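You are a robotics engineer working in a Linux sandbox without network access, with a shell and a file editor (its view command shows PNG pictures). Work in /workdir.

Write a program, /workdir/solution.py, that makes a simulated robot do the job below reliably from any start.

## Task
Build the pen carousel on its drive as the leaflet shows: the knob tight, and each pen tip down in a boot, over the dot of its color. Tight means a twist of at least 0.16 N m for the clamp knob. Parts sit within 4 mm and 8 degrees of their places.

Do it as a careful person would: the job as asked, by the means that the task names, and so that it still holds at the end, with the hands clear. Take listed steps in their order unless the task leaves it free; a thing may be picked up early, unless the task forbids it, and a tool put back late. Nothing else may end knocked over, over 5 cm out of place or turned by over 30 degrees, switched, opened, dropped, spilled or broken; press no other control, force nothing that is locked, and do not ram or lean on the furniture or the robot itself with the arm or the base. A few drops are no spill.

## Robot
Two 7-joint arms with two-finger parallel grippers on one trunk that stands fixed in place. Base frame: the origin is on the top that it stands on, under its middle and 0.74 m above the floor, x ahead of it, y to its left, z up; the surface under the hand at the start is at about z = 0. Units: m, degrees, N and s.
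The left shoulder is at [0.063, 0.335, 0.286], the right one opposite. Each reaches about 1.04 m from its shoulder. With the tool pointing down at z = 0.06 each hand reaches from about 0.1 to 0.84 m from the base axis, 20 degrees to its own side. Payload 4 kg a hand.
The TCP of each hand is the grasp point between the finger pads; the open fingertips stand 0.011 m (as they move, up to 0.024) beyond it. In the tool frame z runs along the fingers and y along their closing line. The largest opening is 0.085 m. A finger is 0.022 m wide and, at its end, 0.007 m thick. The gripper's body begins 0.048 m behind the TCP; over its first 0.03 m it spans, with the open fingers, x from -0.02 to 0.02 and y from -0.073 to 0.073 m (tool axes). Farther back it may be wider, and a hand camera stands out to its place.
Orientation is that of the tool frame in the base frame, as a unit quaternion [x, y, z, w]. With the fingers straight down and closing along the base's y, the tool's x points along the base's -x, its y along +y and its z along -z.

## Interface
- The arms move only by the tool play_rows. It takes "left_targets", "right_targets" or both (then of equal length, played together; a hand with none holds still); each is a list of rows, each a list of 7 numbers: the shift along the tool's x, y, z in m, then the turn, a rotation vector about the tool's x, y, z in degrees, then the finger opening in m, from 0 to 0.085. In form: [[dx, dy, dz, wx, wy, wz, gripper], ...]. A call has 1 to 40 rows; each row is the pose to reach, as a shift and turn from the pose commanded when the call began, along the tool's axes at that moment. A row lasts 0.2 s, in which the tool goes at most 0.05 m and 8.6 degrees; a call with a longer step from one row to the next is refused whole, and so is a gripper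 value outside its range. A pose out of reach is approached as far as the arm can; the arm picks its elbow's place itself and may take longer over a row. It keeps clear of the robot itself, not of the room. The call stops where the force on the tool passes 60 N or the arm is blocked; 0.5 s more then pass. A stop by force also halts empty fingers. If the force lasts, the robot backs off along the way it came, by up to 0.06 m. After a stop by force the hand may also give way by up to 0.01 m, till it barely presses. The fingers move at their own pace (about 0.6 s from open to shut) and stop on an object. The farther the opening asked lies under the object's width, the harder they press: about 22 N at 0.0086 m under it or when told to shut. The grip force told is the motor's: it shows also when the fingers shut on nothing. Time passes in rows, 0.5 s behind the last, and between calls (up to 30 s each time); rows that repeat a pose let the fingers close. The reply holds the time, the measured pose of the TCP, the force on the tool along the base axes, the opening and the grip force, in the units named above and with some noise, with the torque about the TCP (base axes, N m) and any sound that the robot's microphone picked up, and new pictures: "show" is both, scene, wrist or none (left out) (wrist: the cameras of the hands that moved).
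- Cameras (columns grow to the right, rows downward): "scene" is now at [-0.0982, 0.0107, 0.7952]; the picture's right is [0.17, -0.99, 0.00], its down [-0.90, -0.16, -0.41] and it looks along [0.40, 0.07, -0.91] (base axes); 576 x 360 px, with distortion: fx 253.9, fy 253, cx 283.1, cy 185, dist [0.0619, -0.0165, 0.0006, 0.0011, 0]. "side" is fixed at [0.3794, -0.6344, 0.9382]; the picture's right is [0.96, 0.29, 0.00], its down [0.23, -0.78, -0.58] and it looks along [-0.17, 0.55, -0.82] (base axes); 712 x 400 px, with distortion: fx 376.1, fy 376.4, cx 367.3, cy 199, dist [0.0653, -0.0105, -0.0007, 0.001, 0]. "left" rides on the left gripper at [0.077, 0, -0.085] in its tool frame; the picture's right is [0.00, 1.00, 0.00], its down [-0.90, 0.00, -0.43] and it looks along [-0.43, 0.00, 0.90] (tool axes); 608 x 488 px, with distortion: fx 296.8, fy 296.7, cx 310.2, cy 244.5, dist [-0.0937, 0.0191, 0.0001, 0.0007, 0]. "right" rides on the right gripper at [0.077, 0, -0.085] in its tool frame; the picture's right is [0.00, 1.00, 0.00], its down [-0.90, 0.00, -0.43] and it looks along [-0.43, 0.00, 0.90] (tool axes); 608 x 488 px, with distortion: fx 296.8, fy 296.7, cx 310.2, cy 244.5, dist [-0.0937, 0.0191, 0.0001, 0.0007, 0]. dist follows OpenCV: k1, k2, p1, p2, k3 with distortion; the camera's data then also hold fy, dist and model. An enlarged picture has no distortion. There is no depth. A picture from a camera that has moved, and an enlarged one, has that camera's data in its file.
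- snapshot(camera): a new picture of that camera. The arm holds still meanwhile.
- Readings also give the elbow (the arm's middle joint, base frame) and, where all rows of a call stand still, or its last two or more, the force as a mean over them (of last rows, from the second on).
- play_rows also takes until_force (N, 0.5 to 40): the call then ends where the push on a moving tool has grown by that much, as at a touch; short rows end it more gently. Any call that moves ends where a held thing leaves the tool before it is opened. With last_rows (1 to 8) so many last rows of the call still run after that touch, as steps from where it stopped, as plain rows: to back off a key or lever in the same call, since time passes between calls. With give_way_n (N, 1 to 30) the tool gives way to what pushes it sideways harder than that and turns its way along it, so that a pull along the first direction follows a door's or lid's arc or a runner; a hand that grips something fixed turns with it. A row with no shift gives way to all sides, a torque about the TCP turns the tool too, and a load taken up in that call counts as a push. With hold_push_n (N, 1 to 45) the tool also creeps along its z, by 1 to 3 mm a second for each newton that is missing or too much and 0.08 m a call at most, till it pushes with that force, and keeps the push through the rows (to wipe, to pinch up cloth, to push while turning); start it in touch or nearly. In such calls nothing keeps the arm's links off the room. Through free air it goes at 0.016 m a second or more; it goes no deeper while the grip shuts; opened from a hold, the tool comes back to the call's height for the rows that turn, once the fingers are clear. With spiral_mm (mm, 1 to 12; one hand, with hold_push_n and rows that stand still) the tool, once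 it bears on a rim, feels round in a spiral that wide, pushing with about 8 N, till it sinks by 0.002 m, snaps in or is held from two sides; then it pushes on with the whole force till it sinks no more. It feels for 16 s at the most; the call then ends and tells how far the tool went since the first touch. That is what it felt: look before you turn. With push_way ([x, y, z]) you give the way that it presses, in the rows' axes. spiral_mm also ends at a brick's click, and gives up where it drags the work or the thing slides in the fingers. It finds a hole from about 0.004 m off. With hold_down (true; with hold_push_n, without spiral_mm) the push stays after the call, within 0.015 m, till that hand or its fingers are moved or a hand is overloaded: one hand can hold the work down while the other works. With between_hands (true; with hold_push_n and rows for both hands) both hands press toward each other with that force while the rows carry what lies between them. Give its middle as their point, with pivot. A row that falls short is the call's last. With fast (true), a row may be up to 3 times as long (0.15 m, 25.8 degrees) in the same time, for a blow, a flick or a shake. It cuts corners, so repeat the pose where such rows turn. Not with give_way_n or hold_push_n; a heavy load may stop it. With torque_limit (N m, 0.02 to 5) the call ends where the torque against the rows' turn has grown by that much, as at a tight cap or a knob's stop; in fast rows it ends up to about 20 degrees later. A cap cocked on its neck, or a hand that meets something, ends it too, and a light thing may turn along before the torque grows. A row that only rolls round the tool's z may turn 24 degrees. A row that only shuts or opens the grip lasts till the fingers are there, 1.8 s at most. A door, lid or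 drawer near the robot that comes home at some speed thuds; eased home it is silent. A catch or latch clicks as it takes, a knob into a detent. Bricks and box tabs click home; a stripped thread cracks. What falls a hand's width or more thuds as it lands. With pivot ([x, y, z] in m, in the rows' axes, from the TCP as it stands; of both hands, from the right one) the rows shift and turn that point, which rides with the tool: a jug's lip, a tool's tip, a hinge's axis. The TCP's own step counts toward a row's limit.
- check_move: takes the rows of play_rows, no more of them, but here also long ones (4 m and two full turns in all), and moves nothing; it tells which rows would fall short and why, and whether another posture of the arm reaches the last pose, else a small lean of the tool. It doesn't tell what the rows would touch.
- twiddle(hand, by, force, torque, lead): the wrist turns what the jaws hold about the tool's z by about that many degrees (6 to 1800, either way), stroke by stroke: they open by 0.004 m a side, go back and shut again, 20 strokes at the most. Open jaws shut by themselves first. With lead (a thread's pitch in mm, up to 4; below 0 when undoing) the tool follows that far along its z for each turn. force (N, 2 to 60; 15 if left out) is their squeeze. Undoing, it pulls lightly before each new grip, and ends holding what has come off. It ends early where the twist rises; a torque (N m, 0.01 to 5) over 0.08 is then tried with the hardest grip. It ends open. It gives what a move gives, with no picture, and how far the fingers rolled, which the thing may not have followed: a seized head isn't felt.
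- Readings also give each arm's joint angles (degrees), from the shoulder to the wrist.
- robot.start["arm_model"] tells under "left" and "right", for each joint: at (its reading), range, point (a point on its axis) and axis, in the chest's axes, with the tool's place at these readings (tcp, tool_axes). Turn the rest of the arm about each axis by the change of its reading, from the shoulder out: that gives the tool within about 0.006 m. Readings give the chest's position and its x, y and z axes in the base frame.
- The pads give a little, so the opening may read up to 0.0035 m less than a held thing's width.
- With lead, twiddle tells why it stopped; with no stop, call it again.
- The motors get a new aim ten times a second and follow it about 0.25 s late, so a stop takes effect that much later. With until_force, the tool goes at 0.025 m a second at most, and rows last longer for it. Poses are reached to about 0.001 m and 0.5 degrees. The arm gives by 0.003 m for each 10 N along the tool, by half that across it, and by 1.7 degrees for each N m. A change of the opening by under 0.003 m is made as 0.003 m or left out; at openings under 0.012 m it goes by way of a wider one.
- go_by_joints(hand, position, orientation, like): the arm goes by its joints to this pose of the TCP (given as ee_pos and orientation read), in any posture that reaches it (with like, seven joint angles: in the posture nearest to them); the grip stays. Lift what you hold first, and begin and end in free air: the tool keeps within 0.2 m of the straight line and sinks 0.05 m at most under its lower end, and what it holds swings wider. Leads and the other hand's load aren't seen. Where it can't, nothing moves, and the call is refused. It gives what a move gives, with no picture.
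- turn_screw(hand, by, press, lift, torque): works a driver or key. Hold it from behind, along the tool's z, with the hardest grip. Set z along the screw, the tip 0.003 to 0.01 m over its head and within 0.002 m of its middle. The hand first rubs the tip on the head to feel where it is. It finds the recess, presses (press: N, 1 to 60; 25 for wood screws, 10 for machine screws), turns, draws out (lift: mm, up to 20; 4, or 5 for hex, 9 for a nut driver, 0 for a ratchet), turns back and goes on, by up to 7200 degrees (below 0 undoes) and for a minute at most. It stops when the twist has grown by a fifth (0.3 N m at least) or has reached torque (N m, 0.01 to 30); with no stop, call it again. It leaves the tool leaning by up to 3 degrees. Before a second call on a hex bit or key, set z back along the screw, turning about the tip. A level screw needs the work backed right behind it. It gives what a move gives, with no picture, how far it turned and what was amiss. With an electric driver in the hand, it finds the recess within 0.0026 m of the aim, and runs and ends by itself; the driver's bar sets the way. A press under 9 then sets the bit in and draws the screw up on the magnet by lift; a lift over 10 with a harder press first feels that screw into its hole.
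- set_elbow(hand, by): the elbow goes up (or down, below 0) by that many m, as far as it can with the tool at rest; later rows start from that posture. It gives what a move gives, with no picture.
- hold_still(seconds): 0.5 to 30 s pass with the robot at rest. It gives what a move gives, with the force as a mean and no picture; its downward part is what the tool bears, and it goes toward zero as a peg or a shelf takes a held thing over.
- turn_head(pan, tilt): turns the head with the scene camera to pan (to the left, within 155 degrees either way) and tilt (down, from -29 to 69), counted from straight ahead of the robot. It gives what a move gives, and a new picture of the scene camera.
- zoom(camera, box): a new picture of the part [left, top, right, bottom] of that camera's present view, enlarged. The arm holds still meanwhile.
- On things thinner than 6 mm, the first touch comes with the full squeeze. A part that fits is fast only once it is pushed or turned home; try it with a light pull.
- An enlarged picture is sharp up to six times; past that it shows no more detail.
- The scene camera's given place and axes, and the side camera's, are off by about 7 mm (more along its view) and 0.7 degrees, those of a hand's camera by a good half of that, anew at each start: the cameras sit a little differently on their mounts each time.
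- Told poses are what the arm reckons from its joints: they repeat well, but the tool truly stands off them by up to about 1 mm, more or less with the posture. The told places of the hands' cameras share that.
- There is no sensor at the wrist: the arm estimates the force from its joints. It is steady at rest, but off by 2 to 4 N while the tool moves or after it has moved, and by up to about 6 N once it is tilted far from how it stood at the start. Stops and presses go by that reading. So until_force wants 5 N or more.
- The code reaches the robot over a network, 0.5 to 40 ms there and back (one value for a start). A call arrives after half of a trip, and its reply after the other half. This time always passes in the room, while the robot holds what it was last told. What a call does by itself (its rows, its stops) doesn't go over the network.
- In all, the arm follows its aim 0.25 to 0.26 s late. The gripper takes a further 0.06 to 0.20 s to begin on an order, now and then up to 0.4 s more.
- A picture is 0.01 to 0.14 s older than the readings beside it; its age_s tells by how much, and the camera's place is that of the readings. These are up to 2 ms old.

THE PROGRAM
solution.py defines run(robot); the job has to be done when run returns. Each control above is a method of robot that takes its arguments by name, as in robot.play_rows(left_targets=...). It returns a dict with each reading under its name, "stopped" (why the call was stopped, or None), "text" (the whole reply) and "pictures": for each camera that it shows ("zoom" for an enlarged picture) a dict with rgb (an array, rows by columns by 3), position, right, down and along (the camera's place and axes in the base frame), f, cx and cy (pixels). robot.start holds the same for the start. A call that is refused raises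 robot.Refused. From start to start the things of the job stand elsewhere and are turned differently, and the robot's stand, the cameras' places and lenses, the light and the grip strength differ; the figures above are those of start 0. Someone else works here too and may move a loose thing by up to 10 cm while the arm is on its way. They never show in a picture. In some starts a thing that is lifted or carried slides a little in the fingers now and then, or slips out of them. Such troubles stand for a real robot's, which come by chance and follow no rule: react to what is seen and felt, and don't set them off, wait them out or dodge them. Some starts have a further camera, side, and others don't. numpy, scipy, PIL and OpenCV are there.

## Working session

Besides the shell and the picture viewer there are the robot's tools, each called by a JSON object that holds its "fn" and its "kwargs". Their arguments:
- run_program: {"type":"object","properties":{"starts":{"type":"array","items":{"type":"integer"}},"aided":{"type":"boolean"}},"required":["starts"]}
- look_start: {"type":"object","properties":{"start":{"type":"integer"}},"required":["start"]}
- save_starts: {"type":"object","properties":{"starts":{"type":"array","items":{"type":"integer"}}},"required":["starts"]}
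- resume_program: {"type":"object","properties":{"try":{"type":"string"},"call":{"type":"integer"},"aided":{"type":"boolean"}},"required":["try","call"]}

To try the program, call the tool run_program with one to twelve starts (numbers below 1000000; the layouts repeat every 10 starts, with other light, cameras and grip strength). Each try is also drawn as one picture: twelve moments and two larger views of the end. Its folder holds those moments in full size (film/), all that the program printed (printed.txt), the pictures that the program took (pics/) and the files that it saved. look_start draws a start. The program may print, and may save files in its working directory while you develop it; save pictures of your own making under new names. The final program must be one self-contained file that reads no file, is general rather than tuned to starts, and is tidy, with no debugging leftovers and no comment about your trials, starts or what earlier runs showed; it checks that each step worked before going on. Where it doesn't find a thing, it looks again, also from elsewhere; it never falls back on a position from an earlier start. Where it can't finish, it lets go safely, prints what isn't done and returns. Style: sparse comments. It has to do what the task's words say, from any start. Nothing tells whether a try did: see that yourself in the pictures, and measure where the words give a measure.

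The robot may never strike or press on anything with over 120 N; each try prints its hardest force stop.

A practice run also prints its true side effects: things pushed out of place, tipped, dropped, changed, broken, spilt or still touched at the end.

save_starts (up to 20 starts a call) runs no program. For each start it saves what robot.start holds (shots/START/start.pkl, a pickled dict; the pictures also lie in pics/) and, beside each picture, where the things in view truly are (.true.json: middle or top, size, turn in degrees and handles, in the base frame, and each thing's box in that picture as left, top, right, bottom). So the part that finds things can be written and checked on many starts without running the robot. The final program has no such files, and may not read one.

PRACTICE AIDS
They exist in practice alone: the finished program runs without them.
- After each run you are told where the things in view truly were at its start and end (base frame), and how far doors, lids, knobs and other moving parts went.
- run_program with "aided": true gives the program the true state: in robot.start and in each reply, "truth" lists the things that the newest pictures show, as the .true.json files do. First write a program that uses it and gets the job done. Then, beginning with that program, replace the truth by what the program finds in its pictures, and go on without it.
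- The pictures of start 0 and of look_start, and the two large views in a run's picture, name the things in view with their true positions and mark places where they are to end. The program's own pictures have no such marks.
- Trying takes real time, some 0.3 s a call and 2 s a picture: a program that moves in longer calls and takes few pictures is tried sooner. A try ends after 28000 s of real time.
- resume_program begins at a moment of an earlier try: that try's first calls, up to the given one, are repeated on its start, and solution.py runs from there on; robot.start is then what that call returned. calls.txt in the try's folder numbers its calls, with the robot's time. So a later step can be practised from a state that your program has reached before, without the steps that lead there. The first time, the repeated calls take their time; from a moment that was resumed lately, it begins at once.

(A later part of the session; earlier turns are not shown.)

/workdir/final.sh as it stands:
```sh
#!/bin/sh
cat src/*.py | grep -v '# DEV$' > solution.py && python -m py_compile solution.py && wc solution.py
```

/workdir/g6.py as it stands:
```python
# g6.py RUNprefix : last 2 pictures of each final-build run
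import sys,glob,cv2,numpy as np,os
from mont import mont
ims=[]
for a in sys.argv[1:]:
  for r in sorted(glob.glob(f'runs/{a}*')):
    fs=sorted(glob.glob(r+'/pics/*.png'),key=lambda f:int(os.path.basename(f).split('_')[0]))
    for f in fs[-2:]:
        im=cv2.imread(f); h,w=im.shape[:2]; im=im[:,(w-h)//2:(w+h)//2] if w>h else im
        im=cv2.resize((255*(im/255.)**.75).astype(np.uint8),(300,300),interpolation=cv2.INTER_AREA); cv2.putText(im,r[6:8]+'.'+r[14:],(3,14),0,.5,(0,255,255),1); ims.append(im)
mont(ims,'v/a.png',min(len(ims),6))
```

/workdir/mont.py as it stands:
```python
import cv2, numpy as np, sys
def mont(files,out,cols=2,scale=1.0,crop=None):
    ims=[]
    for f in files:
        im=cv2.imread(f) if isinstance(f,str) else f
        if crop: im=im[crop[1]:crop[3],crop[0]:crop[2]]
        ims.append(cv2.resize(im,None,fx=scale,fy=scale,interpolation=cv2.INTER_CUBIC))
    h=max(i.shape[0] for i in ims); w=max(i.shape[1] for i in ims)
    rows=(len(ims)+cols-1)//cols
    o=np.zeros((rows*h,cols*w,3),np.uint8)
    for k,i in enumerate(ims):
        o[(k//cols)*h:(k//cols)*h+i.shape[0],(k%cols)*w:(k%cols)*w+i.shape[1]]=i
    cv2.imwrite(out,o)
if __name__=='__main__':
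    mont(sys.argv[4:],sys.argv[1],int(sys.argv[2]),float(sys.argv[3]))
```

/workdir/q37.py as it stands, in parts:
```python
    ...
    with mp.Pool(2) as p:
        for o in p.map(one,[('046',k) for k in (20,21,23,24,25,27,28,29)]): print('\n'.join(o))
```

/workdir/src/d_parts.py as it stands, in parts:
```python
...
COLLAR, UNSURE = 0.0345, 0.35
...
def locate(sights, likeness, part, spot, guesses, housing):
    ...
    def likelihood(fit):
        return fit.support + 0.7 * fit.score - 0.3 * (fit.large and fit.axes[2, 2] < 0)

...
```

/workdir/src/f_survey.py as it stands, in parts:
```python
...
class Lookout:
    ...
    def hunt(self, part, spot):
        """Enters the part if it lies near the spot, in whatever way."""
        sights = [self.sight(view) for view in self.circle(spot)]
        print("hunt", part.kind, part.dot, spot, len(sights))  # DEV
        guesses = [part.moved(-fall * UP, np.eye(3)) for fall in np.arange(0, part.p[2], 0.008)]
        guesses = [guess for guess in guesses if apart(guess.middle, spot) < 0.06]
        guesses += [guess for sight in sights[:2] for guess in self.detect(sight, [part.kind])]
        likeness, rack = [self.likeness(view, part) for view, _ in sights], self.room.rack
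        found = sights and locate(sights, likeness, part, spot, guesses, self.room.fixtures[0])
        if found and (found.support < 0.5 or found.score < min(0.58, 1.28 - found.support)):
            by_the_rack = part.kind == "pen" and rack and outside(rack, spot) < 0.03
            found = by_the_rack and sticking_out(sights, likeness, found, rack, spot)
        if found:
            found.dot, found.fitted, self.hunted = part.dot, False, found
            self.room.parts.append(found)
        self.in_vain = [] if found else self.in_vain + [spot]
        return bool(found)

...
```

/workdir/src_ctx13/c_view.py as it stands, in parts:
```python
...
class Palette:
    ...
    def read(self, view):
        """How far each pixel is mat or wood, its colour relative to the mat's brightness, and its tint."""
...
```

```bash
cd /workdir && python3 - <<'E'
p='src/f_survey.py'; s=open(p).read()
s=s.replace("found.score < min(0.58, 1.28 - found.support))","found.score < np.clip(1.28 - found.support, UNSURE + 0.06, 0.58))")
open(p,'w').write(s)
p='src/d_parts.py'; s=open(p).read()
s=s.replace("return fit.support + 0.7 * fit.score - 0.3 * (fit.large and fit.axes[2, 2] < 0)","return fit.support + 0.7 * fit.score - 0.15 * (fit.score < UNSURE + 0.06) - 0.3 * (fit.large and fit.axes[2, 2] < 0)")
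open(p,'w').write(s)
E
awk 'length>120 && !/# DEV/{print FILENAME": "FNR}' src/*.py; grep -n "UNSURE =\|UNSURE.*= " src/*.py | head -3; grep -h "locate" runs/0[2-4]*/trace.txt | awk '{for(i=1;i<=NF;i++) if($i=="support"){s=$(i+1);c=$(i+3)}; if (s>=0.5 && c>=1.28-s && c<0.5 && $3!="pen") print}' | cut -c7-100 | sort | head -40
```

```text
src/d_parts.py: 389
src/d_parts.py:19:COLLAR, UNSURE = 0.0345, 0.35
locate boot [ 0.2055 -0.1909  0.0773] [0.16 0.23 0.96] support 1.00 colour 0.35 open -1.40
locate boot [ 0.2552 -0.2946  0.1196] [0.25 0.04 0.97] support 1.00 colour 0.35 open -0.98
locate boot [ 0.26   -0.312   0.0412] [-0.07  0.32  0.94] support 1.00 colour 0.35 open -1.90
locate boot [ 0.2819 -0.1264  0.0101] [-0.02  0.02  1.  ] support 0.96 colour 0.35 open 1.92
locate boot [0.3598 0.0863 0.0099] [-0.03 -0.02  1.  ] support 0.97 colour 0.35 open 1.80
locate guide [ 0.1445 -0.3047  0.1296] [-0.62  0.76  0.19] support 0.93 colour 0.35 open -0.17
locate guide [ 0.1582 -0.1091  0.1129] [-0.22 -0.18 -0.96] support 0.95 colour 0.35 open 0.93
locate guide [ 0.162  -0.1095  0.1232] [0.28 0.02 0.96] support 1.00 colour 0.35 open -1.05
locate guide [ 0.1622 -0.1101  0.1229] [ 0.23 -0.13  0.96] support 1.00 colour 0.35 open -1.16
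locate guide [ 0.1624 -0.1086  0.1221] [ 0.17 -0.25  0.95] support 1.00 colour 0.35 open -1.21
locate sleeve [ 0.1593 -0.1691  0.0656] [-0.97 -0.05 -0.24] support 1.00 colour 0.35 open 0.79
```

```bash
cd /workdir && sed -i 's/UNSURE + 0.06/TELLING/' src/d_parts.py src/f_survey.py && python3 - <<'E'
p='src/d_parts.py'; s=open(p).read()
s=s.replace("COLLAR, UNSURE = 0.0345, 0.35\n","COLLAR = 0.0345\n# How well a colour counts as matched where it can't be told, and from where on a match says something.\nUNSURE, TELLING = 0.35, 0.39\n")
open(p,'w').write(s)
E
awk 'length>120 && !/# DEV/{print FILENAME": "FNR}' src/*.py; ./mk.sh; sed -i "s/for k in (20,21,23,24,25,27,28,29)/for k in (20,23,24,29)/" q37.py; (python3 q37.py; python3 q39.py) 2>&1 | tail -30
```

```text
046_start20 2 nib 15 0.76 0.51 | 187 0.76 -> 0 mm -0 deg
046_start20 5 nib 8 0.86 0.94 | -> 66 mm -4 deg
046_start20 1 cap 9 0.45 0.43 | 70 0.91 -> 7 mm 0 deg
046_start20 0 cap 10 0.93 0.60 | -> 1 mm 2 deg
046_start23 0 nib 15 0.90 0.44 | -> 1 mm 1 deg
046_start23 1 nib 9 0.86 0.39 | 5 0.85 -> 10 mm -7 deg
046_start23 5 nib 16 0.88 0.29 | 156 0.52 -> 64 mm 139 deg
046_start23 7 cap 8 0.85 0.51 | -> 0 mm -1 deg
046_start24 1 nib 12 0.37 0.36 | 16 0.78 -> 0 mm -0 deg
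046_start24 0 nib 8 0.88 0.12 | 3 0.36 -> none
046_start24 7 nib 10 0.91 0.37 | 3 0.89 -> 3 mm 8 deg
046_start24 3 cap 8 0.80 0.47 | 127 0.79 -> 2 mm 3 deg
046_start29 7 nib 14 0.76 0.49 | 86 0.86 -> 4 mm -4 deg
046_start29 0 cap 14 0.65 0.47 | 158 0.58 -> 1 mm 4 deg
046_start29 1 cap 10 0.73 0.36 | 3 0.99 -> 3 mm -6 deg
046_start29 5 nib 16 0.45 0.64 | 218 0.43 -> 52 mm 170 deg
23 boot view 132 cand [(np.float64(0.96), 0)] free 0.060 rank [0] of 1

25 pen view 125 cand [(np.float32(0.62), np.float32(0.42)), (np.float32(0.58), np.float32(0.38))] free 0.070 rank [1] of 2
27 pen view 160 cand [(np.float32(0.74), np.float32(0.22)), (np.float32(0.61), np.float32(0.19))] free 0.072 rank [0] of 4
```

```bash
cd /workdir && ./final.sh && python3 unused.py; awk 'length>120{print FILENAME": "FNR}' solution.py; grep -n 'DEV\|pickle\|open(\|truth' solution.py; diff sol_ctx13.py solution.py; rm -rf src_ctx13b; cp -r src src_ctx13b; cp solution.py sol_ctx13b.py
```

```text
  2084  13556 108933 solution.py
unused run
[]
183c183,184
<         self.rack, self.wall = None, 0.5
---
>         self.rack, self.walls = None, np.array([0.7, 0.5])
>         self.mat_seen = np.zeros(GRID.shape[:2], bool)
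187,188c188,196
<     def enter_ground(self, free, drive):
<         """Takes over a map of the free ground. The straight edge behind the drive is the leaflet, which leans back."""
---
>     def enter_ground(self, views, drive):
>         """Adds the mat in these views to the free ground. The leaflet, behind the drive, leans back."""
>         self.mat_seen |= sum(view.at(view.maps.mat, GRID) > 0.6 for view in views) > 0
>         free = ndimage.binary_opening(self.mat_seen, iterations=2)
>         far, left = np.where(free, GRID[..., 0], 0).max(0), np.where(free, GRID[..., 1], 0).max(1)
>         self.walls = np.maximum(self.walls, [np.sort(far)[-15] - 0.01, np.median(left[100:150]) - 0.02])
>         free |= GRID[..., 0] < 0.12
>         labels, _ = ndimage.label(~free)
>         free |= np.bincount(labels.ravel())[labels] * CELL ** 2 < 0.003
210c218,219
<         gap = np.minimum(np.hypot(self.free_radius(flat), np.maximum(z - self.unknown_top, 0)), self.wall - flat[:, 1])
---
>         gap = np.hypot(self.free_radius(flat), np.maximum(z - self.unknown_top, 0))
>         gap = np.minimum(gap, np.minimum(self.walls[0] - flat[:, 0], self.walls[1] - flat[:, 1]))
437c446,448
< COLLAR, UNSURE = 0.0345, 0.35
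---
> COLLAR = 0.0345
> # How well a colour counts as matched where it can't be told, and from where on a match says something.
> UNSURE, TELLING = 0.35, 0.39
807c818
<         return fit.support + 0.7 * fit.score - 0.3 * (fit.large and fit.axes[2, 2] < 0)
---
>         return fit.support + 0.7 * fit.score - 0.15 * (fit.score < TELLING) - 0.3 * (fit.large and fit.axes[2, 2] < 0)
1139c1150
<         self.busy, self.dead_ends = left, 0
---
>         self.busy, self.dead_ends, self.in_vain = left, 0, []
1222d1232
<         free = sum(view.at(view.maps.mat, GRID) > 0.6 for view in views) > 0
1224,1230c1234,1235
<             free |= outside(prism, GRID) < 0.02
<         free = ndimage.binary_opening(free, iterations=2)
<         room.wall = max(0.5, float(np.median(np.where(free, GRID[..., 1], 0).max(1)[100:150])) - 0.02)
<         free |= GRID[..., 0] < 0.12
<         labels, _ = ndimage.label(~free)
<         free |= np.bincount(labels.ravel())[labels] * CELL ** 2 < 0.003
<         room.enter_ground(free, drive)
---
>             room.mat_seen |= outside(prism, GRID) < 0.02
>         room.enter_ground(views, drive)
1303c1308
<         """Where the views show the part's shape, then unexplained patches of its colour and size; the nearest first."""
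---
>         """Where the views show the part's shape, then stray patches of its colour and size; fresh, near spots first."""
1313a1319
>         shaped = [spot for spot in shaped if all(apart(spot, known.middle) > 0.006 for known in self.room.parts)]
1315a1322
>         spots.sort(key=lambda spot: sum(apart(spot, other) < 0.025 for other in self.in_vain))
1354c1361
<         if found and (found.support < 0.5 or found.score < min(0.58, 1.28 - found.support)):
---
>         if found and (found.support < 0.5 or found.score < np.clip(1.28 - found.support, TELLING, 0.58)):
1359a1367
>         self.in_vain = [] if found else self.in_vain + [spot]
1365c1373
<         shift = (0.0, 0.04, -0.04)[self.dead_ends % 3]
---
>         shift = (0.0, 0.09, -0.04, 0.04)[self.dead_ends % 4]
1369c1377,1379
<             spots = self.spots(self.sweep(arm, shift) if arm else self.overview(place), part)
---
>             views = self.sweep(arm, shift) if arm else self.overview(place)
>             self.room.enter_ground(views, self.drive)
>             spots = self.spots(views, part)
```

{"fn": "run_program", "kwargs": {"starts": [164,165,166,167,168,169,170,171,172,173]}}

```text
start 164: the program ran to its end; ended at 1149 s after 430 calls; force stops 0; side effects: none; picture: runs/049_start164/film.png
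truly, at the start (base frame, m): carousel wheel middle [0.352, 0.257, 0.012], turned 7.0 degrees; rubber boot middle [0.402, 0.028, 0.01], turned -6.0 degrees; rubber boot middle [0.142, 0.118, 0.01], turned -35.0 degrees; rubber boot middle [0.408, 0.118, 0.01], turned 2.0 degrees; rubber boot middle [0.183, -0.086, 0.01], turned -161.0 degrees; rubber boot middle [0.374, -0.215, 0.01], turned -140.0 degrees; rubber boot middle [0.338, 0.091, 0.01], turned 144.0 degrees; rubber boot middle [0.265, 0.092, 0.01], turned -130.0 degrees; rubber boot middle [0.339, 0.139, 0.01], turned 11.0 degrees; spacer sleeve middle [0.496, -0.04, 0.009], turned 176.0 degrees; pen guide middle [0.374, -0.329, 0.01], turned 172.0 degrees; black plotter pen middle [0.487, -0.227, 0.008], turned -127.0 degrees; red plotter pen middle [0.209, -0.213, 0.008], turned 120.0 degrees; green plotter pen middle [0.154, -0.302, 0.008], turned 94.0 degrees; blue plotter pen middle [0.133, -0.015, 0.008], turned 148.0 degrees; purple plotter pen middle [0.33, -0.42, 0.008], turned 87.0 degrees
truly, at the end (base frame, m): carousel wheel middle [0.316, -0.075, 0.041], turned 0.0 degrees; rubber boot middle [0.287, -0.105, 0.043], turned -21.0 degrees; rubber boot middle [0.316, -0.033, 0.043], turned -95.0 degrees; rubber boot middle [0.346, -0.045, 0.043], turned 3.0 degrees; rubber boot middle [0.274, -0.075, 0.043], turned -174.0 degrees; rubber boot middle [0.286, -0.046, 0.043], turned -81.0 degrees; rubber boot middle [0.346, -0.105, 0.043], turned 126.0 degrees; rubber boot middle [0.316, -0.117, 0.043], turned -97.0 degrees; rubber boot middle [0.358, -0.075, 0.043], turned -20.0 degrees; spacer sleeve middle [0.316, -0.075, 0.062], turned 160.0 degrees; pen guide middle [0.316, -0.075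, 0.08], turned -179.0 degrees; black plotter pen middle [0.274, -0.076, 0.07], turned -163.0 degrees; red plotter pen middle [0.287, -0.106, 0.07], turned 105.0 degrees; green plotter pen middle [0.317, -0.117, 0.07], turned -103.0 degrees; blue plotter pen middle [0.346, -0.104, 0.07], turned -146.0 degrees; purple plotter pen middle [0.358, -0.074, 0.07], turned -159.0 degrees
Done: the carousel is built and the knob is tight.

start 165: the program ran to its end; ended at 1381 s after 515 calls; force stops 0; side effects: none; picture: runs/049_start165/film.png
truly, at the start (base frame, m): carousel wheel middle [0.341, 0.339, 0.012], turned -149.0 degrees; rubber boot middle [0.452, 0.002, 0.01], turned 173.0 degrees; rubber boot middle [0.459, 0.09, 0.01], turned 163.0 degrees; rubber boot middle [0.168, 0.005, 0.01], turned -9.0 degrees; rubber boot middle [0.386, 0.098, 0.01], turned 28.0 degrees; rubber boot middle [0.292, 0.111, 0.01], turned 165.0 degrees; rubber boot middle [0.522, -0.039, 0.01], turned 159.0 degrees; rubber boot middle [0.435, -0.039, 0.01], turned 3.0 degrees; rubber boot middle [0.149, 0.223, 0.01], turned 70.0 degrees; spacer sleeve middle [0.199, -0.166, 0.009], turned 119.0 degrees; pen guide middle [0.403, -0.289, 0.01], turned -28.0 degrees; black plotter pen middle [0.391, -0.174, 0.008], turned 132.0 degrees; red plotter pen middle [0.209, -0.317, 0.008], turned 8.0 degrees; green plotter pen middle [0.122, -0.021, 0.008], turned -15.0 degrees; blue plotter pen middle [0.134, -0.232, 0.008], turned -35.0 degrees; purple plotter pen middle [0.43, -0.43, 0.008], turned -147.0 degrees
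truly, at the end (base frame, m): carousel wheel middle [0.316, -0.025, 0.041], turned 92.0 degrees; rubber boot middle [0.274, -0.026, 0.043], turned 174.0 degrees; rubber boot middle [0.315, 0.017, 0.043], turned 164.0 degrees; rubber boot middle [0.285, 0.004, 0.043], turned 23.0 degrees; rubber boot middle [0.345, 0.006, 0.043], turned 2.0 degrees; rubber boot middle [0.358, -0.024, 0.043], turned 141.0 degrees; rubber boot middle [0.318, -0.067, 0.043], turned 55.0 degrees; rubber boot middle [0.287, -0.056, 0.043], turned 5.0 degrees; rubber boot middle [0.347, -0.053, 0.043], turned -21.0 degrees; spacer sleeve middle [0.316, -0.025, 0.062], turned 118.0 degrees; pen guide middle [0.316, -0.025, 0.08], turned 1.0 degrees; black plotter pen middle [0.274, -0.026, 0.07], turned -164.0 degrees; red plotter pen middle [0.287, -0.056, 0.07], turned 38.0 degrees; green plotter pen middle [0.317, -0.067, 0.07], turned 156.0 degrees; blue plotter pen middle [0.346, -0.054, 0.07], turned -136.0 degrees; purple plotter pen middle [0.358, -0.024, 0.07], turned -13.0 degrees
Done: the carousel is built and the knob is tight.

start 166: the program ran to its end; ended at 1214 s after 501 calls; force stops 0; side effects: none; picture: runs/049_start166/film.png
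truly, at the start (base frame, m): carousel wheel middle [0.072, 0.164, 0.012], turned -149.0 degrees; rubber boot middle [0.477, -0.162, 0.01], turned 3.0 degrees; rubber boot middle [0.336, 0.13, 0.01], turned 59.0 degrees; rubber boot middle [0.455, 0.221, 0.01], turned 32.0 degrees; rubber boot middle [0.415, 0.115, 0.01], turned 111.0 degrees; rubber boot middle [0.339, -0.295, 0.01], turned -8.0 degrees; rubber boot middle [0.252, 0.111, 0.01], turned -81.0 degrees; rubber boot middle [0.238, 0.172, 0.01], turned -88.0 degrees; rubber boot middle [0.198, -0.013, 0.01], turned -164.0 degrees; spacer sleeve middle [0.382, 0.011, 0.009], turned -56.0 degrees; pen guide middle [0.407, -0.461, 0.01], turned 65.0 degrees; black plotter pen middle [0.336, -0.248, 0.008], turned -73.0 degrees; red plotter pen middle [0.462, -0.091, 0.008], turned 71.0 degrees; green plotter pen middle [0.223, -0.488, 0.007], turned -92.0 degrees; blue plotter pen middle [0.203, 0.039, 0.008], turned 44.0 degrees; purple plotter pen middle [0.479, -0.275, 0.008], turned -28.0 degrees
truly, at the end (base frame, m): carousel wheel middle [0.316, -0.125, 0.041], turned 90.0 degrees; rubber boot middle [0.346, -0.095, 0.043], turned 34.0 degrees; rubber boot middle [0.286, -0.154, 0.043], turned -3.0 degrees; rubber boot middle [0.345, -0.155, 0.043], turned -23.0 degrees; rubber boot middle [0.274, -0.125, 0.043], turned 125.0 degrees; rubber boot middle [0.358, -0.125, 0.043], turned 36.0 degrees; rubber boot middle [0.286, -0.095, 0.043], turned -82.0 degrees; rubber boot middle [0.316, -0.167, 0.043], turned -102.0 degrees; rubber boot middle [0.316, -0.083, 0.043], turned -163.0 degrees; spacer sleeve middle [0.316, -0.125, 0.062], turned -55.0 degrees; pen guide middle [0.316, -0.125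, 0.08], turned 89.0 degrees; black plotter pen middle [0.274, -0.124, 0.07], turned -47.0 degrees; red plotter pen middle [0.286, -0.154, 0.07], turned -133.0 degrees; green plotter pen middle [0.316, -0.167, 0.07], turned -109.0 degrees; blue plotter pen middle [0.345, -0.155, 0.07], turned -177.0 degrees; purple plotter pen middle [0.358, -0.125, 0.07], turned -159.0 degrees
Done: the carousel is built and the knob is tight.

start 167: the program ran to its end; ended at 1603 s after 614 calls; force stops 0; side effects: none; picture: runs/049_start167/film.png
truly, at the start (base frame, m): carousel wheel middle [0.399, 0.086, 0.012], turned -165.0 degrees; rubber boot middle [0.253, 0.246, 0.01], turned 8.0 degrees; rubber boot middle [0.475, -0.06, 0.01], turned -89.0 degrees; rubber boot middle [0.235, 0.048, 0.01], turned 130.0 degrees; rubber boot middle [0.127, 0.039, 0.01], turned -14.0 degrees; rubber boot middle [0.415, -0.202, 0.01], turned 59.0 degrees; rubber boot middle [0.446, -0.022, 0.01], turned 20.0 degrees; rubber boot middle [0.305, 0.194, 0.01], turned -176.0 degrees; rubber boot middle [0.439, 0.222, 0.01], turned 179.0 degrees; spacer sleeve middle [0.345, -0.203, 0.009], turned 18.0 degrees; pen guide middle [0.348, -0.295, 0.01], turned 179.0 degrees; black plotter pen middle [0.379, -0.068, 0.008], turned 50.0 degrees; red plotter pen middle [0.135, -0.159, 0.008], turned 90.0 degrees; green plotter pen middle [0.124, -0.046, 0.008], turned 124.0 degrees; blue plotter pen middle [0.018, -0.103, 0.008], turned -58.0 degrees; purple plotter pen middle [0.184, -0.422, 0.007], turned 90.0 degrees
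truly, at the end (base frame, m): carousel wheel middle [0.266, -0.075, 0.041], turned 179.0 degrees; rubber boot middle [0.308, -0.075, 0.043], turned 6.0 degrees; rubber boot middle [0.295, -0.105, 0.043], turned -94.0 degrees; rubber boot middle [0.237, -0.045, 0.043], turned 143.0 degrees; rubber boot middle [0.224, -0.074, 0.043], turned 31.0 degrees; rubber boot middle [0.266, -0.117, 0.043], turned 60.0 degrees; rubber boot middle [0.236, -0.104, 0.043], turned 5.0 degrees; rubber boot middle [0.266, -0.033, 0.043], turned 66.0 degrees; rubber boot middle [0.296, -0.045, 0.043], turned 177.0 degrees; spacer sleeve middle [0.266, -0.075, 0.062], turned 35.0 degrees; pen guide middle [0.266, -0.075, 0.08], turned -92.0 degrees; black plotter pen middle [0.224, -0.073, 0.07], turned -67.0 degrees; red plotter pen middle [0.235, -0.103, 0.07], turned 170.0 degrees; green plotter pen middle [0.264, -0.117, 0.07], turned -112.0 degrees; blue plotter pen middle [0.294, -0.106, 0.07], turned 136.0 degrees; purple plotter pen middle [0.308, -0.077, 0.07], turned -125.0 degrees
Done: the carousel is built and the knob is tight.

start 168: the program ran to its end; ended at 1119 s after 491 calls; force stops 0; side effects: none; picture: runs/049_start168/film.png
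truly, at the start (base frame, m): carousel wheel middle [0.392, 0.195, 0.012], turned 167.0 degrees; rubber boot middle [0.25, 0.142, 0.01], turned -14.0 degrees; rubber boot middle [0.287, 0.295, 0.01], turned -151.0 degrees; rubber boot middle [0.151, 0.227, 0.01], turned 110.0 degrees; rubber boot middle [0.092, 0.125, 0.01], turned -53.0 degrees; rubber boot middle [0.182, -0.047, 0.01], turned 15.0 degrees; rubber boot middle [0.547, 0.161, 0.01], turned 64.0 degrees; rubber boot middle [0.395, 0.049, 0.01], turned 84.0 degrees; rubber boot middle [0.297, 0.074, 0.01], turned 3.0 degrees; spacer sleeve middle [0.525, 0.068, 0.009], turned -142.0 degrees; pen guide middle [0.404, -0.296, 0.01], turned 5.0 degrees; black plotter pen middle [0.25, -0.436, 0.008], turned 79.0 degrees; red plotter pen middle [0.161, -0.111, 0.008], turned -8.0 degrees; green plotter pen middle [0.421, -0.437, 0.008], turned 157.0 degrees; blue plotter pen middle [0.514, -0.277, 0.008], turned -176.0 degrees; purple plotter pen middle [0.097, -0.215, 0.008], turned 92.0 degrees
truly, at the end (base frame, m): carousel wheel middle [0.316, -0.075, 0.041], turned -179.0 degrees; rubber boot middle [0.316, -0.033, 0.043], turned -117.0 degrees; rubber boot middle [0.358, -0.075, 0.043], turned -121.0 degrees; rubber boot middle [0.346, -0.105, 0.043], turned 111.0 degrees; rubber boot middle [0.286, -0.046, 0.043], turned -142.0 degrees; rubber boot middle [0.274, -0.075, 0.043], turned 14.0 degrees; rubber boot middle [0.346, -0.045, 0.043], turned 65.0 degrees; rubber boot middle [0.286, -0.105, 0.043], turned 98.0 degrees; rubber boot middle [0.316, -0.117, 0.043], turned 4.0 degrees; spacer sleeve middle [0.317, -0.075, 0.062], turned 171.0 degrees; pen guide middle [0.316, -0.075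, 0.08], turned 90.0 degrees; black plotter pen middle [0.274, -0.075, 0.07], turned -180.0 degrees; red plotter pen middle [0.287, -0.104, 0.07], turned 19.0 degrees; green plotter pen middle [0.316, -0.116, 0.07], turned -157.0 degrees; blue plotter pen middle [0.346, -0.104, 0.07], turned -144.0 degrees; purple plotter pen middle [0.358, -0.075, 0.07], turned -9.0 degrees
Done: the carousel is built and the knob is tight.

start 169: the program ran to its end; ended at 1102 s after 487 calls; force stops 0; side effects: none; picture: runs/049_start169/film.png
truly, at the start (base frame, m): carousel wheel middle [0.466, 0.274, 0.012], turned -86.0 degrees; rubber boot middle [0.253, 0.186, 0.01], turned -47.0 degrees; rubber boot middle [0.433, 0.078, 0.01], turned -55.0 degrees; rubber boot middle [0.353, 0.104, 0.01], turned 38.0 degrees; rubber boot middle [0.295, 0.3, 0.01], turned 9.0 degrees; rubber boot middle [0.287, -0.126, 0.01], turned 14.0 degrees; rubber boot middle [0.358, -0.177, 0.01], turned -98.0 degrees; rubber boot middle [0.213, 0.114, 0.01], turned -35.0 degrees; rubber boot middle [0.201, 0.016, 0.01], turned 41.0 degrees; spacer sleeve middle [0.42, 0.157, 0.009], turned -129.0 degrees; pen guide middle [0.452, -0.418, 0.01], turned -63.0 degrees; black plotter pen middle [0.212, -0.374, 0.008], turned -74.0 degrees; red plotter pen middle [0.374, -0.124, 0.008], turned 52.0 degrees; green plotter pen middle [0.409, -0.073, 0.008], turned 154.0 degrees; blue plotter pen middle [0.481, -0.131, 0.008], turned -21.0 degrees; purple plotter pen middle [0.136, -0.219, 0.008], turned -90.0 degrees
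truly, at the end (base frame, m): carousel wheel middle [0.316, -0.025, 0.041], turned 180.0 degrees; rubber boot middle [0.346, 0.004, 0.043], turned -49.0 degrees; rubber boot middle [0.286, -0.055, 0.043], turned -83.0 degrees; rubber boot middle [0.316, -0.067, 0.043], turned 52.0 degrees; rubber boot middle [0.358, -0.025, 0.043], turned 9.0 degrees; rubber boot middle [0.287, 0.005, 0.043], turned 87.0 degrees; rubber boot middle [0.316, 0.017, 0.043], turned -23.0 degrees; rubber boot middle [0.345, -0.055, 0.043], turned -36.0 degrees; rubber boot middle [0.274, -0.025, 0.043], turned 86.0 degrees; spacer sleeve middle [0.316, -0.025, 0.062], turned -128.0 degrees; pen guide middle [0.316, -0.025, 0.08], turned -2.0 degrees; black plotter pen middle [0.274, -0.024, 0.07], turned 161.0 degrees; red plotter pen middle [0.285, -0.053, 0.07], turned 77.0 degrees; green plotter pen middle [0.315, -0.067, 0.07], turned -167.0 degrees; blue plotter pen middle [0.345, -0.056, 0.07], turned 179.0 degrees; purple plotter pen middle [0.358, -0.027, 0.07], turned -94.0 degrees
Done: the carousel is built and the knob is tight.

start 170: the program ran to its end; ended at 2062 s after 849 calls; force stops 0; side effects: none; picture: runs/049_start170/film.png
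truly, at the start (base frame, m): carousel wheel middle [0.402, 0.28, 0.012], turned -96.0 degrees; rubber boot middle [0.392, -0.106, 0.01], turned -179.0 degrees; rubber boot middle [0.278, 0.223, 0.01], turned 129.0 degrees; rubber boot middle [0.204, 0.172, 0.01], turned 59.0 degrees; rubber boot middle [0.088, 0.145, 0.01], turned 167.0 degrees; rubber boot middle [0.504, -0.044, 0.01], turned -12.0 degrees; rubber boot middle [0.363, 0.143, 0.01], turned -75.0 degrees; rubber boot middle [0.26, 0.283, 0.01], turned -19.0 degrees; rubber boot middle [0.205, 0.334, 0.01], turned 7.0 degrees; spacer sleeve middle [0.408, -0.165, 0.009], turned -179.0 degrees; pen guide middle [0.502, -0.292, 0.01], turned 74.0 degrees; black plotter pen middle [0.303, -0.112, 0.007], turned -82.0 degrees; red plotter pen middle [0.095, -0.148, 0.008], turned 164.0 degrees; green plotter pen middle [0.293, -0.089, 0.007], turned -123.0 degrees; blue plotter pen middle [0.215, 0.068, 0.008], turned 151.0 degrees; purple plotter pen middle [0.141, 0.033, 0.008], turned 95.0 degrees
truly, at the end (base frame, m): carousel wheel middle [0.316, 0.025, 0.041], turned -178.0 degrees; rubber boot middle [0.285, 0.054, 0.043], turned -126.0 degrees; rubber boot middle [0.345, 0.055, 0.043], turned 147.0 degrees; rubber boot middle [0.315, 0.067, 0.043], turned 29.0 degrees; rubber boot middle [0.317, -0.017, 0.043], turned 108.0 degrees; rubber boot middle [0.274, 0.024, 0.043], turned 20.0 degrees; rubber boot middle [0.287, -0.005, 0.043], turned -83.0 degrees; rubber boot middle [0.358, 0.026, 0.043], turned -3.0 degrees; rubber boot middle [0.347, -0.004, 0.043], turned 23.0 degrees; spacer sleeve middle [0.316, 0.025, 0.062], turned -134.0 degrees; pen guide middle [0.316, 0.025, 0.08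], turned 179.0 degrees; black plotter pen middle [0.274, 0.026, 0.07], turned 139.0 degrees; red plotter pen middle [0.285, -0.004, 0.07], turned 50.0 degrees; green plotter pen middle [0.315, -0.017, 0.07], turned -71.0 degrees; blue plotter pen middle [0.345, -0.005, 0.07], turned -92.0 degrees; purple plotter pen middle [0.358, 0.024, 0.07], turned -149.0 degrees
Done: the carousel is built and the knob is tight.

start 171: the program ran to its end; ended at 1287 s after 536 calls; force stops 0; side effects: none; picture: runs/049_start171/film.png
truly, at the start (base frame, m): carousel wheel middle [0.416, 0.243, 0.012], turned -17.0 degrees; rubber boot middle [0.169, 0.156, 0.01], turned -105.0 degrees; rubber boot middle [0.112, 0.211, 0.01], turned -127.0 degrees; rubber boot middle [0.383, 0.049, 0.01], turned 162.0 degrees; rubber boot middle [0.209, 0.309, 0.01], turned 144.0 degrees; rubber boot middle [0.281, -0.126, 0.01], turned 162.0 degrees; rubber boot middle [0.358, 0.393, 0.01], turned 50.0 degrees; rubber boot middle [0.244, 0.217, 0.01], turned 157.0 degrees; rubber boot middle [0.111, 0.066, 0.01], turned -14.0 degrees; spacer sleeve middle [0.411, 0.005, 0.009], turned -43.0 degrees; pen guide middle [0.238, -0.403, 0.01], turned 131.0 degrees; black plotter pen middle [0.155, -0.094, 0.008], turned 88.0 degrees; red plotter pen middle [0.319, -0.243, 0.008], turned -88.0 degrees; green plotter pen middle [0.012, -0.219, 0.008], turned 154.0 degrees; blue plotter pen middle [0.401, -0.041, 0.008], turned -98.0 degrees; purple plotter pen middle [0.289, -0.188, 0.008], turned -59.0 degrees
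truly, at the end (base frame, m): carousel wheel middle [0.266, 0.025, 0.041], turned -90.0 degrees; rubber boot middle [0.267, 0.067, 0.043], turned -121.0 degrees; rubber boot middle [0.266, -0.017, 0.043], turned -172.0 degrees; rubber boot middle [0.224, 0.025, 0.043], turned -153.0 degrees; rubber boot middle [0.296, -0.005, 0.043], turned 130.0 degrees; rubber boot middle [0.237, 0.055, 0.043], turned 115.0 degrees; rubber boot middle [0.296, 0.055, 0.043], turned -56.0 degrees; rubber boot middle [0.308, 0.025, 0.043], turned 157.0 degrees; rubber boot middle [0.236, -0.004, 0.043], turned -29.0 degrees; spacer sleeve middle [0.266, 0.025, 0.062], turned -43.0 degrees; pen guide middle [0.266, 0.025, 0.08], turned -179.0 degrees; black plotter pen middle [0.224, 0.025, 0.07], turned 100.0 degrees; red plotter pen middle [0.237, -0.005, 0.07], turned -155.0 degrees; green plotter pen middle [0.267, -0.017, 0.07], turned -153.0 degrees; blue plotter pen middle [0.296, -0.005, 0.07], turned -136.0 degrees; purple plotter pen middle [0.307, 0.025, 0.07], turned -120.0 degrees
Done: the carousel is built and the knob is tight.

start 172: the program ran to its end; ended at 1274 s after 538 calls; force stops 0; side effects: none; picture: runs/049_start172/film.png
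truly, at the start (base frame, m): carousel wheel middle [0.418, 0.095, 0.012], turned 53.0 degrees; rubber boot middle [0.321, 0.219, 0.01], turned -48.0 degrees; rubber boot middle [0.466, -0.138, 0.01], turned -119.0 degrees; rubber boot middle [0.12, 0.231, 0.01], turned 18.0 degrees; rubber boot middle [0.131, 0.032, 0.01], turned -72.0 degrees; rubber boot middle [0.362, 0.27, 0.01], turned -86.0 degrees; rubber boot middle [0.185, -0.185, 0.01], turned 38.0 degrees; rubber boot middle [0.216, 0.107, 0.01], turned -110.0 degrees; rubber boot middle [0.21, 0.048, 0.01], turned -127.0 degrees; spacer sleeve middle [0.018, -0.201, 0.009], turned 18.0 degrees; pen guide middle [0.321, -0.263, 0.01], turned -179.0 degrees; black plotter pen middle [0.37, -0.159, 0.008], turned -32.0 degrees; red plotter pen middle [0.405, -0.083, 0.008], turned -122.0 degrees; green plotter pen middle [0.176, -0.099, 0.008], turned -15.0 degrees; blue plotter pen middle [0.387, -0.358, 0.008], turned -118.0 degrees; purple plotter pen middle [0.342, -0.447, 0.008], turned 165.0 degrees
truly, at the end (base frame, m): carousel wheel middle [0.266, -0.075, 0.041], turned 0.0 degrees; rubber boot middle [0.295, -0.045, 0.043], turned -80.0 degrees; rubber boot middle [0.236, -0.105, 0.043], turned -118.0 degrees; rubber boot middle [0.295, -0.105, 0.043], turned -28.0 degrees; rubber boot middle [0.224, -0.074, 0.043], turned -25.0 degrees; rubber boot middle [0.308, -0.075, 0.043], turned -103.0 degrees; rubber boot middle [0.266, -0.117, 0.043], turned 54.0 degrees; rubber boot middle [0.266, -0.033, 0.043], turned -141.0 degrees; rubber boot middle [0.236, -0.045, 0.043], turned -110.0 degrees; spacer sleeve middle [0.266, -0.074, 0.062], turned 79.0 degrees; pen guide middle [0.266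, -0.075, 0.08], turned -92.0 degrees; black plotter pen middle [0.224, -0.073, 0.07], turned 19.0 degrees; red plotter pen middle [0.235, -0.104, 0.07], turned 57.0 degrees; green plotter pen middle [0.264, -0.117, 0.07], turned -64.0 degrees; blue plotter pen middle [0.294, -0.106, 0.07], turned 174.0 degrees; purple plotter pen middle [0.307, -0.077, 0.07], turned -146.0 degrees
Done: the carousel is built and the knob is tight.

start 173: the program ran to its end; ended at 1076 s after 452 calls; force stops 0; side effects: none; picture: runs/049_start173/film.png
truly, at the start (base frame, m): carousel wheel middle [0.405, 0.199, 0.012], turned 120.0 degrees; rubber boot middle [0.205, -0.071, 0.01], turned -69.0 degrees; rubber boot middle [0.301, 0.347, 0.01], turned 62.0 degrees; rubber boot middle [0.361, 0.085, 0.01], turned -155.0 degrees; rubber boot middle [0.199, 0.152, 0.01], turned 98.0 degrees; rubber boot middle [0.177, 0.023, 0.01], turned 50.0 degrees; rubber boot middle [0.522, -0.124, 0.01], turned 162.0 degrees; rubber boot middle [0.406, 0.086, 0.01], turned 79.0 degrees; rubber boot middle [0.175, -0.034, 0.01], turned 33.0 degrees; spacer sleeve middle [0.17, -0.339, 0.009], turned -120.0 degrees; pen guide middle [0.464, -0.334, 0.01], turned 136.0 degrees; black plotter pen middle [0.475, -0.042, 0.008], turned 96.0 degrees; red plotter pen middle [0.358, -0.173, 0.008], turned -1.0 degrees; green plotter pen middle [0.322, -0.387, 0.008], turned 129.0 degrees; blue plotter pen middle [0.134, -0.126, 0.008], turned 174.0 degrees; purple plotter pen middle [0.21, -0.416, 0.008], turned 90.0 degrees
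truly, at the end (base frame, m): carousel wheel middle [0.316, -0.025, 0.041], turned 90.0 degrees; rubber boot middle [0.286, 0.004, 0.043], turned -69.0 degrees; rubber boot middle [0.358, -0.025, 0.043], turned 63.0 degrees; rubber boot middle [0.316, -0.067, 0.043], turned -156.0 degrees; rubber boot middle [0.346, 0.005, 0.043], turned 69.0 degrees; rubber boot middle [0.286, -0.055, 0.043], turned 5.0 degrees; rubber boot middle [0.316, 0.017, 0.043], turned -140.0 degrees; rubber boot middle [0.345, -0.055, 0.043], turned 139.0 degrees; rubber boot middle [0.274, -0.025, 0.043], turned 20.0 degrees; spacer sleeve middle [0.316, -0.025, 0.062], turned -105.0 degrees; pen guide middle [0.316, -0.025, 0.08], turned 178.0 degrees; black plotter pen middle [0.274, -0.023, 0.07], turned -5.0 degrees; red plotter pen middle [0.285, -0.054, 0.07], turned 44.0 degrees; green plotter pen middle [0.314, -0.067, 0.07], turned -140.0 degrees; blue plotter pen middle [0.345, -0.056, 0.07], turned -165.0 degrees; purple plotter pen middle [0.358, -0.027, 0.07], turned -155.0 degrees
Done: the carousel is built and the knob is tight.
```

```bash
cd /workdir && cmp solution.py sol_ctx13b.py && echo same && python3 g6.py 049; ls v/a.png; ls
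```

```text
same
v/a.png
__pycache__
base.py
cal011.pkl
cal1.py
cal5.npy
dev.py
devlog.py
final.sh
g1.py
g2.py
g3.py
g4.py
g5.py
g6.py
g7.py
k0.py
lg.py
m1.py
meas.py
mk.sh
mont.py
p1.py
p2.py
pics
q1.py
q10.py
q11.py
q12.py
q13.py
q14.py
q15.py
q16.py
q17.py
q18.py
q19.py
q2.py
q20.py
q21.py
q22.py
q23.py
q24.py
q25.py
q26.py
q27.py
q28.py
q29.py
q3.py
q30.py
q31.py
q32.py
q33.py
q34.py
q35.py
q36.py
q37.py
q38.py
q39.py
q4.py
q5.py
q6.py
q7.py
q8.py
q9.py
r1.py
r10.py
r11.py
r12.py
r2.py
r3.py
r4.py
r5.py
r6.py
r7.py
r8.py
r9.py
runs
s1.py
shots
sim.py
sol_ctx12.py
sol_ctx13.py
sol_ctx13b.py
solution.py
src
src_036
src_ctx10
src_ctx11
src_ctx12
src_ctx13
src_ctx13b
src_ctx3
src_ctx5
src_ctx6
src_ctx7
src_ctx8
src_ctx9
src_draw
src_pre_tidy
src_swing
start0
t1.py
t10.py
t11.py
t12.py
t13.py
t14.py
t15.py
t16.py
t17.py
t2.py
t3.py
t4.py
t5.py
t6.py
t7.py
t8.py
t9.py
tr.sh
unused.py
v
x1.py
x10.py
x11.py
x2.py
x3.py
x4.py
x5.py
x6.py
x7.py
x8.py
x9.py
y1.py
y2.py
y3.py
y4.py
y5.py
z1.py
z10.py
z11.py
z12.py
z2.py
z3.py
z4.py
z5.py
z6.py
z7.py
z8.py
z9.py
```

View /workdir/v/a.png

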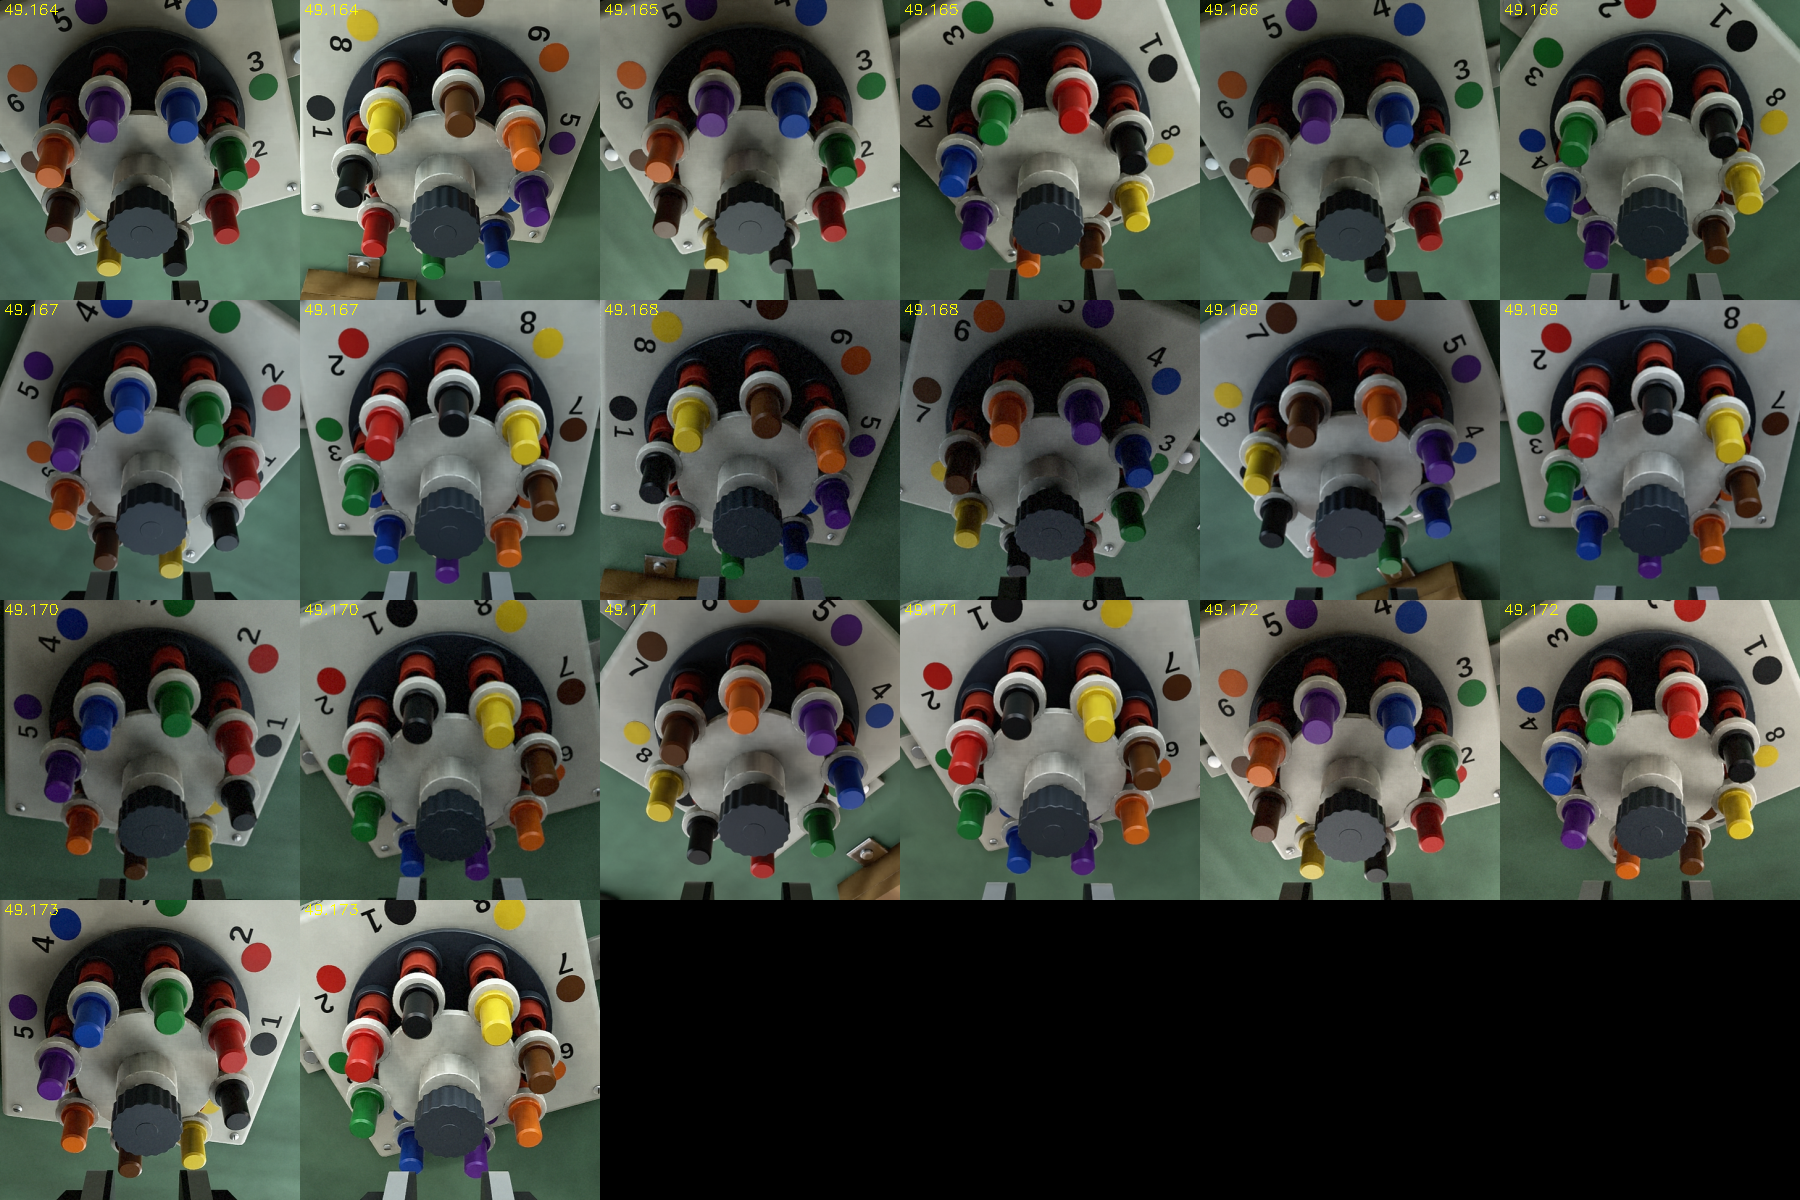

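```bash
cd /workdir && cat g6.py; ls runs | tail -15; for d in runs/049*; do echo $d; ls $d | head; done | head -60
```

```text
# g6.py RUNprefix : last 2 pictures of each final-build run
import sys,glob,cv2,numpy as np,os
from mont import mont
ims=[]
for a in sys.argv[1:]:
  for r in sorted(glob.glob(f'runs/{a}*')):
    fs=sorted(glob.glob(r+'/pics/*.png'),key=lambda f:int(os.path.basename(f).split('_')[0]))
    for f in fs[-2:]:
        im=cv2.imread(f); h,w=im.shape[:2]; im=im[:,(w-h)//2:(w+h)//2] if w>h else im
        im=cv2.resize((255*(im/255.)**.75).astype(np.uint8),(300,300),interpolation=cv2.INTER_AREA); cv2.putText(im,r[6:8]+'.'+r[14:],(3,14),0,.5,(0,255,255),1); ims.append(im)
mont(ims,'v/a.png',min(len(ims),6))
048_start158
048_start21
048_start23
048_start25
048_start27
049_start164
049_start165
049_start166
049_start167
049_start168
049_start169
049_start170
049_start171
049_start172
049_start173
runs/049_start164
calls.txt
film
film.png
pics
printed.txt
solution.py
runs/049_start165
calls.txt
film
film.png
pics
printed.txt
solution.py
runs/049_start166
calls.txt
film
film.png
pics
printed.txt
solution.py
runs/049_start167
calls.txt
film
film.png
pics
printed.txt
solution.py
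runs/049_start168
calls.txt
film
film.png
pics
printed.txt
solution.py
runs/049_start169
calls.txt
film
film.png
pics
printed.txt
solution.py
runs/049_start170
calls.txt
film
film.png
pics
printed.txt
solution.py
runs/049_start171
calls.txt
film
film.png
pics
printed.txt
solution.py
runs/049_start172
calls.txt
film
film.png
```

```bash
cd /workdir && for d in runs/049*; do echo "$d calls=$(wc -l < $d/calls.txt) pics=$(ls $d/pics/*.png | wc -l) printed=$(cat $d/printed.txt | tr '\n' '|' | cut -c1-200)"; done; head -5 runs/049_start170/calls.txt | cut -c1-300; for d in runs/049*; do echo $d; grep -i -n -E "thud|left the|leaves|slid|slip|fell|drop" $d/calls.txt | cut -c1-220 | head -12; done
```

```text
runs/049_start164 calls=428 pics=124 printed=Done: the carousel is built and the knob is tight.|
runs/049_start165 calls=514 pics=135 printed=Done: the carousel is built and the knob is tight.|
runs/049_start166 calls=500 pics=135 printed=Done: the carousel is built and the knob is tight.|
runs/049_start167 calls=607 pics=150 printed=Done: the carousel is built and the knob is tight.|
runs/049_start168 calls=479 pics=129 printed=Done: the carousel is built and the knob is tight.|
runs/049_start169 calls=478 pics=126 printed=Done: the carousel is built and the knob is tight.|
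runs/049_start170 calls=847 pics=258 printed=Done: the carousel is built and the knob is tight.|
runs/049_start171 calls=536 pics=137 printed=Done: the carousel is built and the knob is tight.|
runs/049_start172 calls=526 pics=136 printed=Done: the carousel is built and the knob is tight.|
runs/049_start173 calls=452 pics=129 printed=Done: the carousel is built and the knob is tight.|
1 8.0 s go_by_joints
2 9.9 s go_by_joints
3 16.2 s go_by_joints
4 17.6 s go_by_joints
5 17.6 s zoom
runs/049_start164
runs/049_start165
runs/049_start166
runs/049_start167
runs/049_start168
runs/049_start169
runs/049_start170
runs/049_start171
runs/049_start172
runs/049_start173
```

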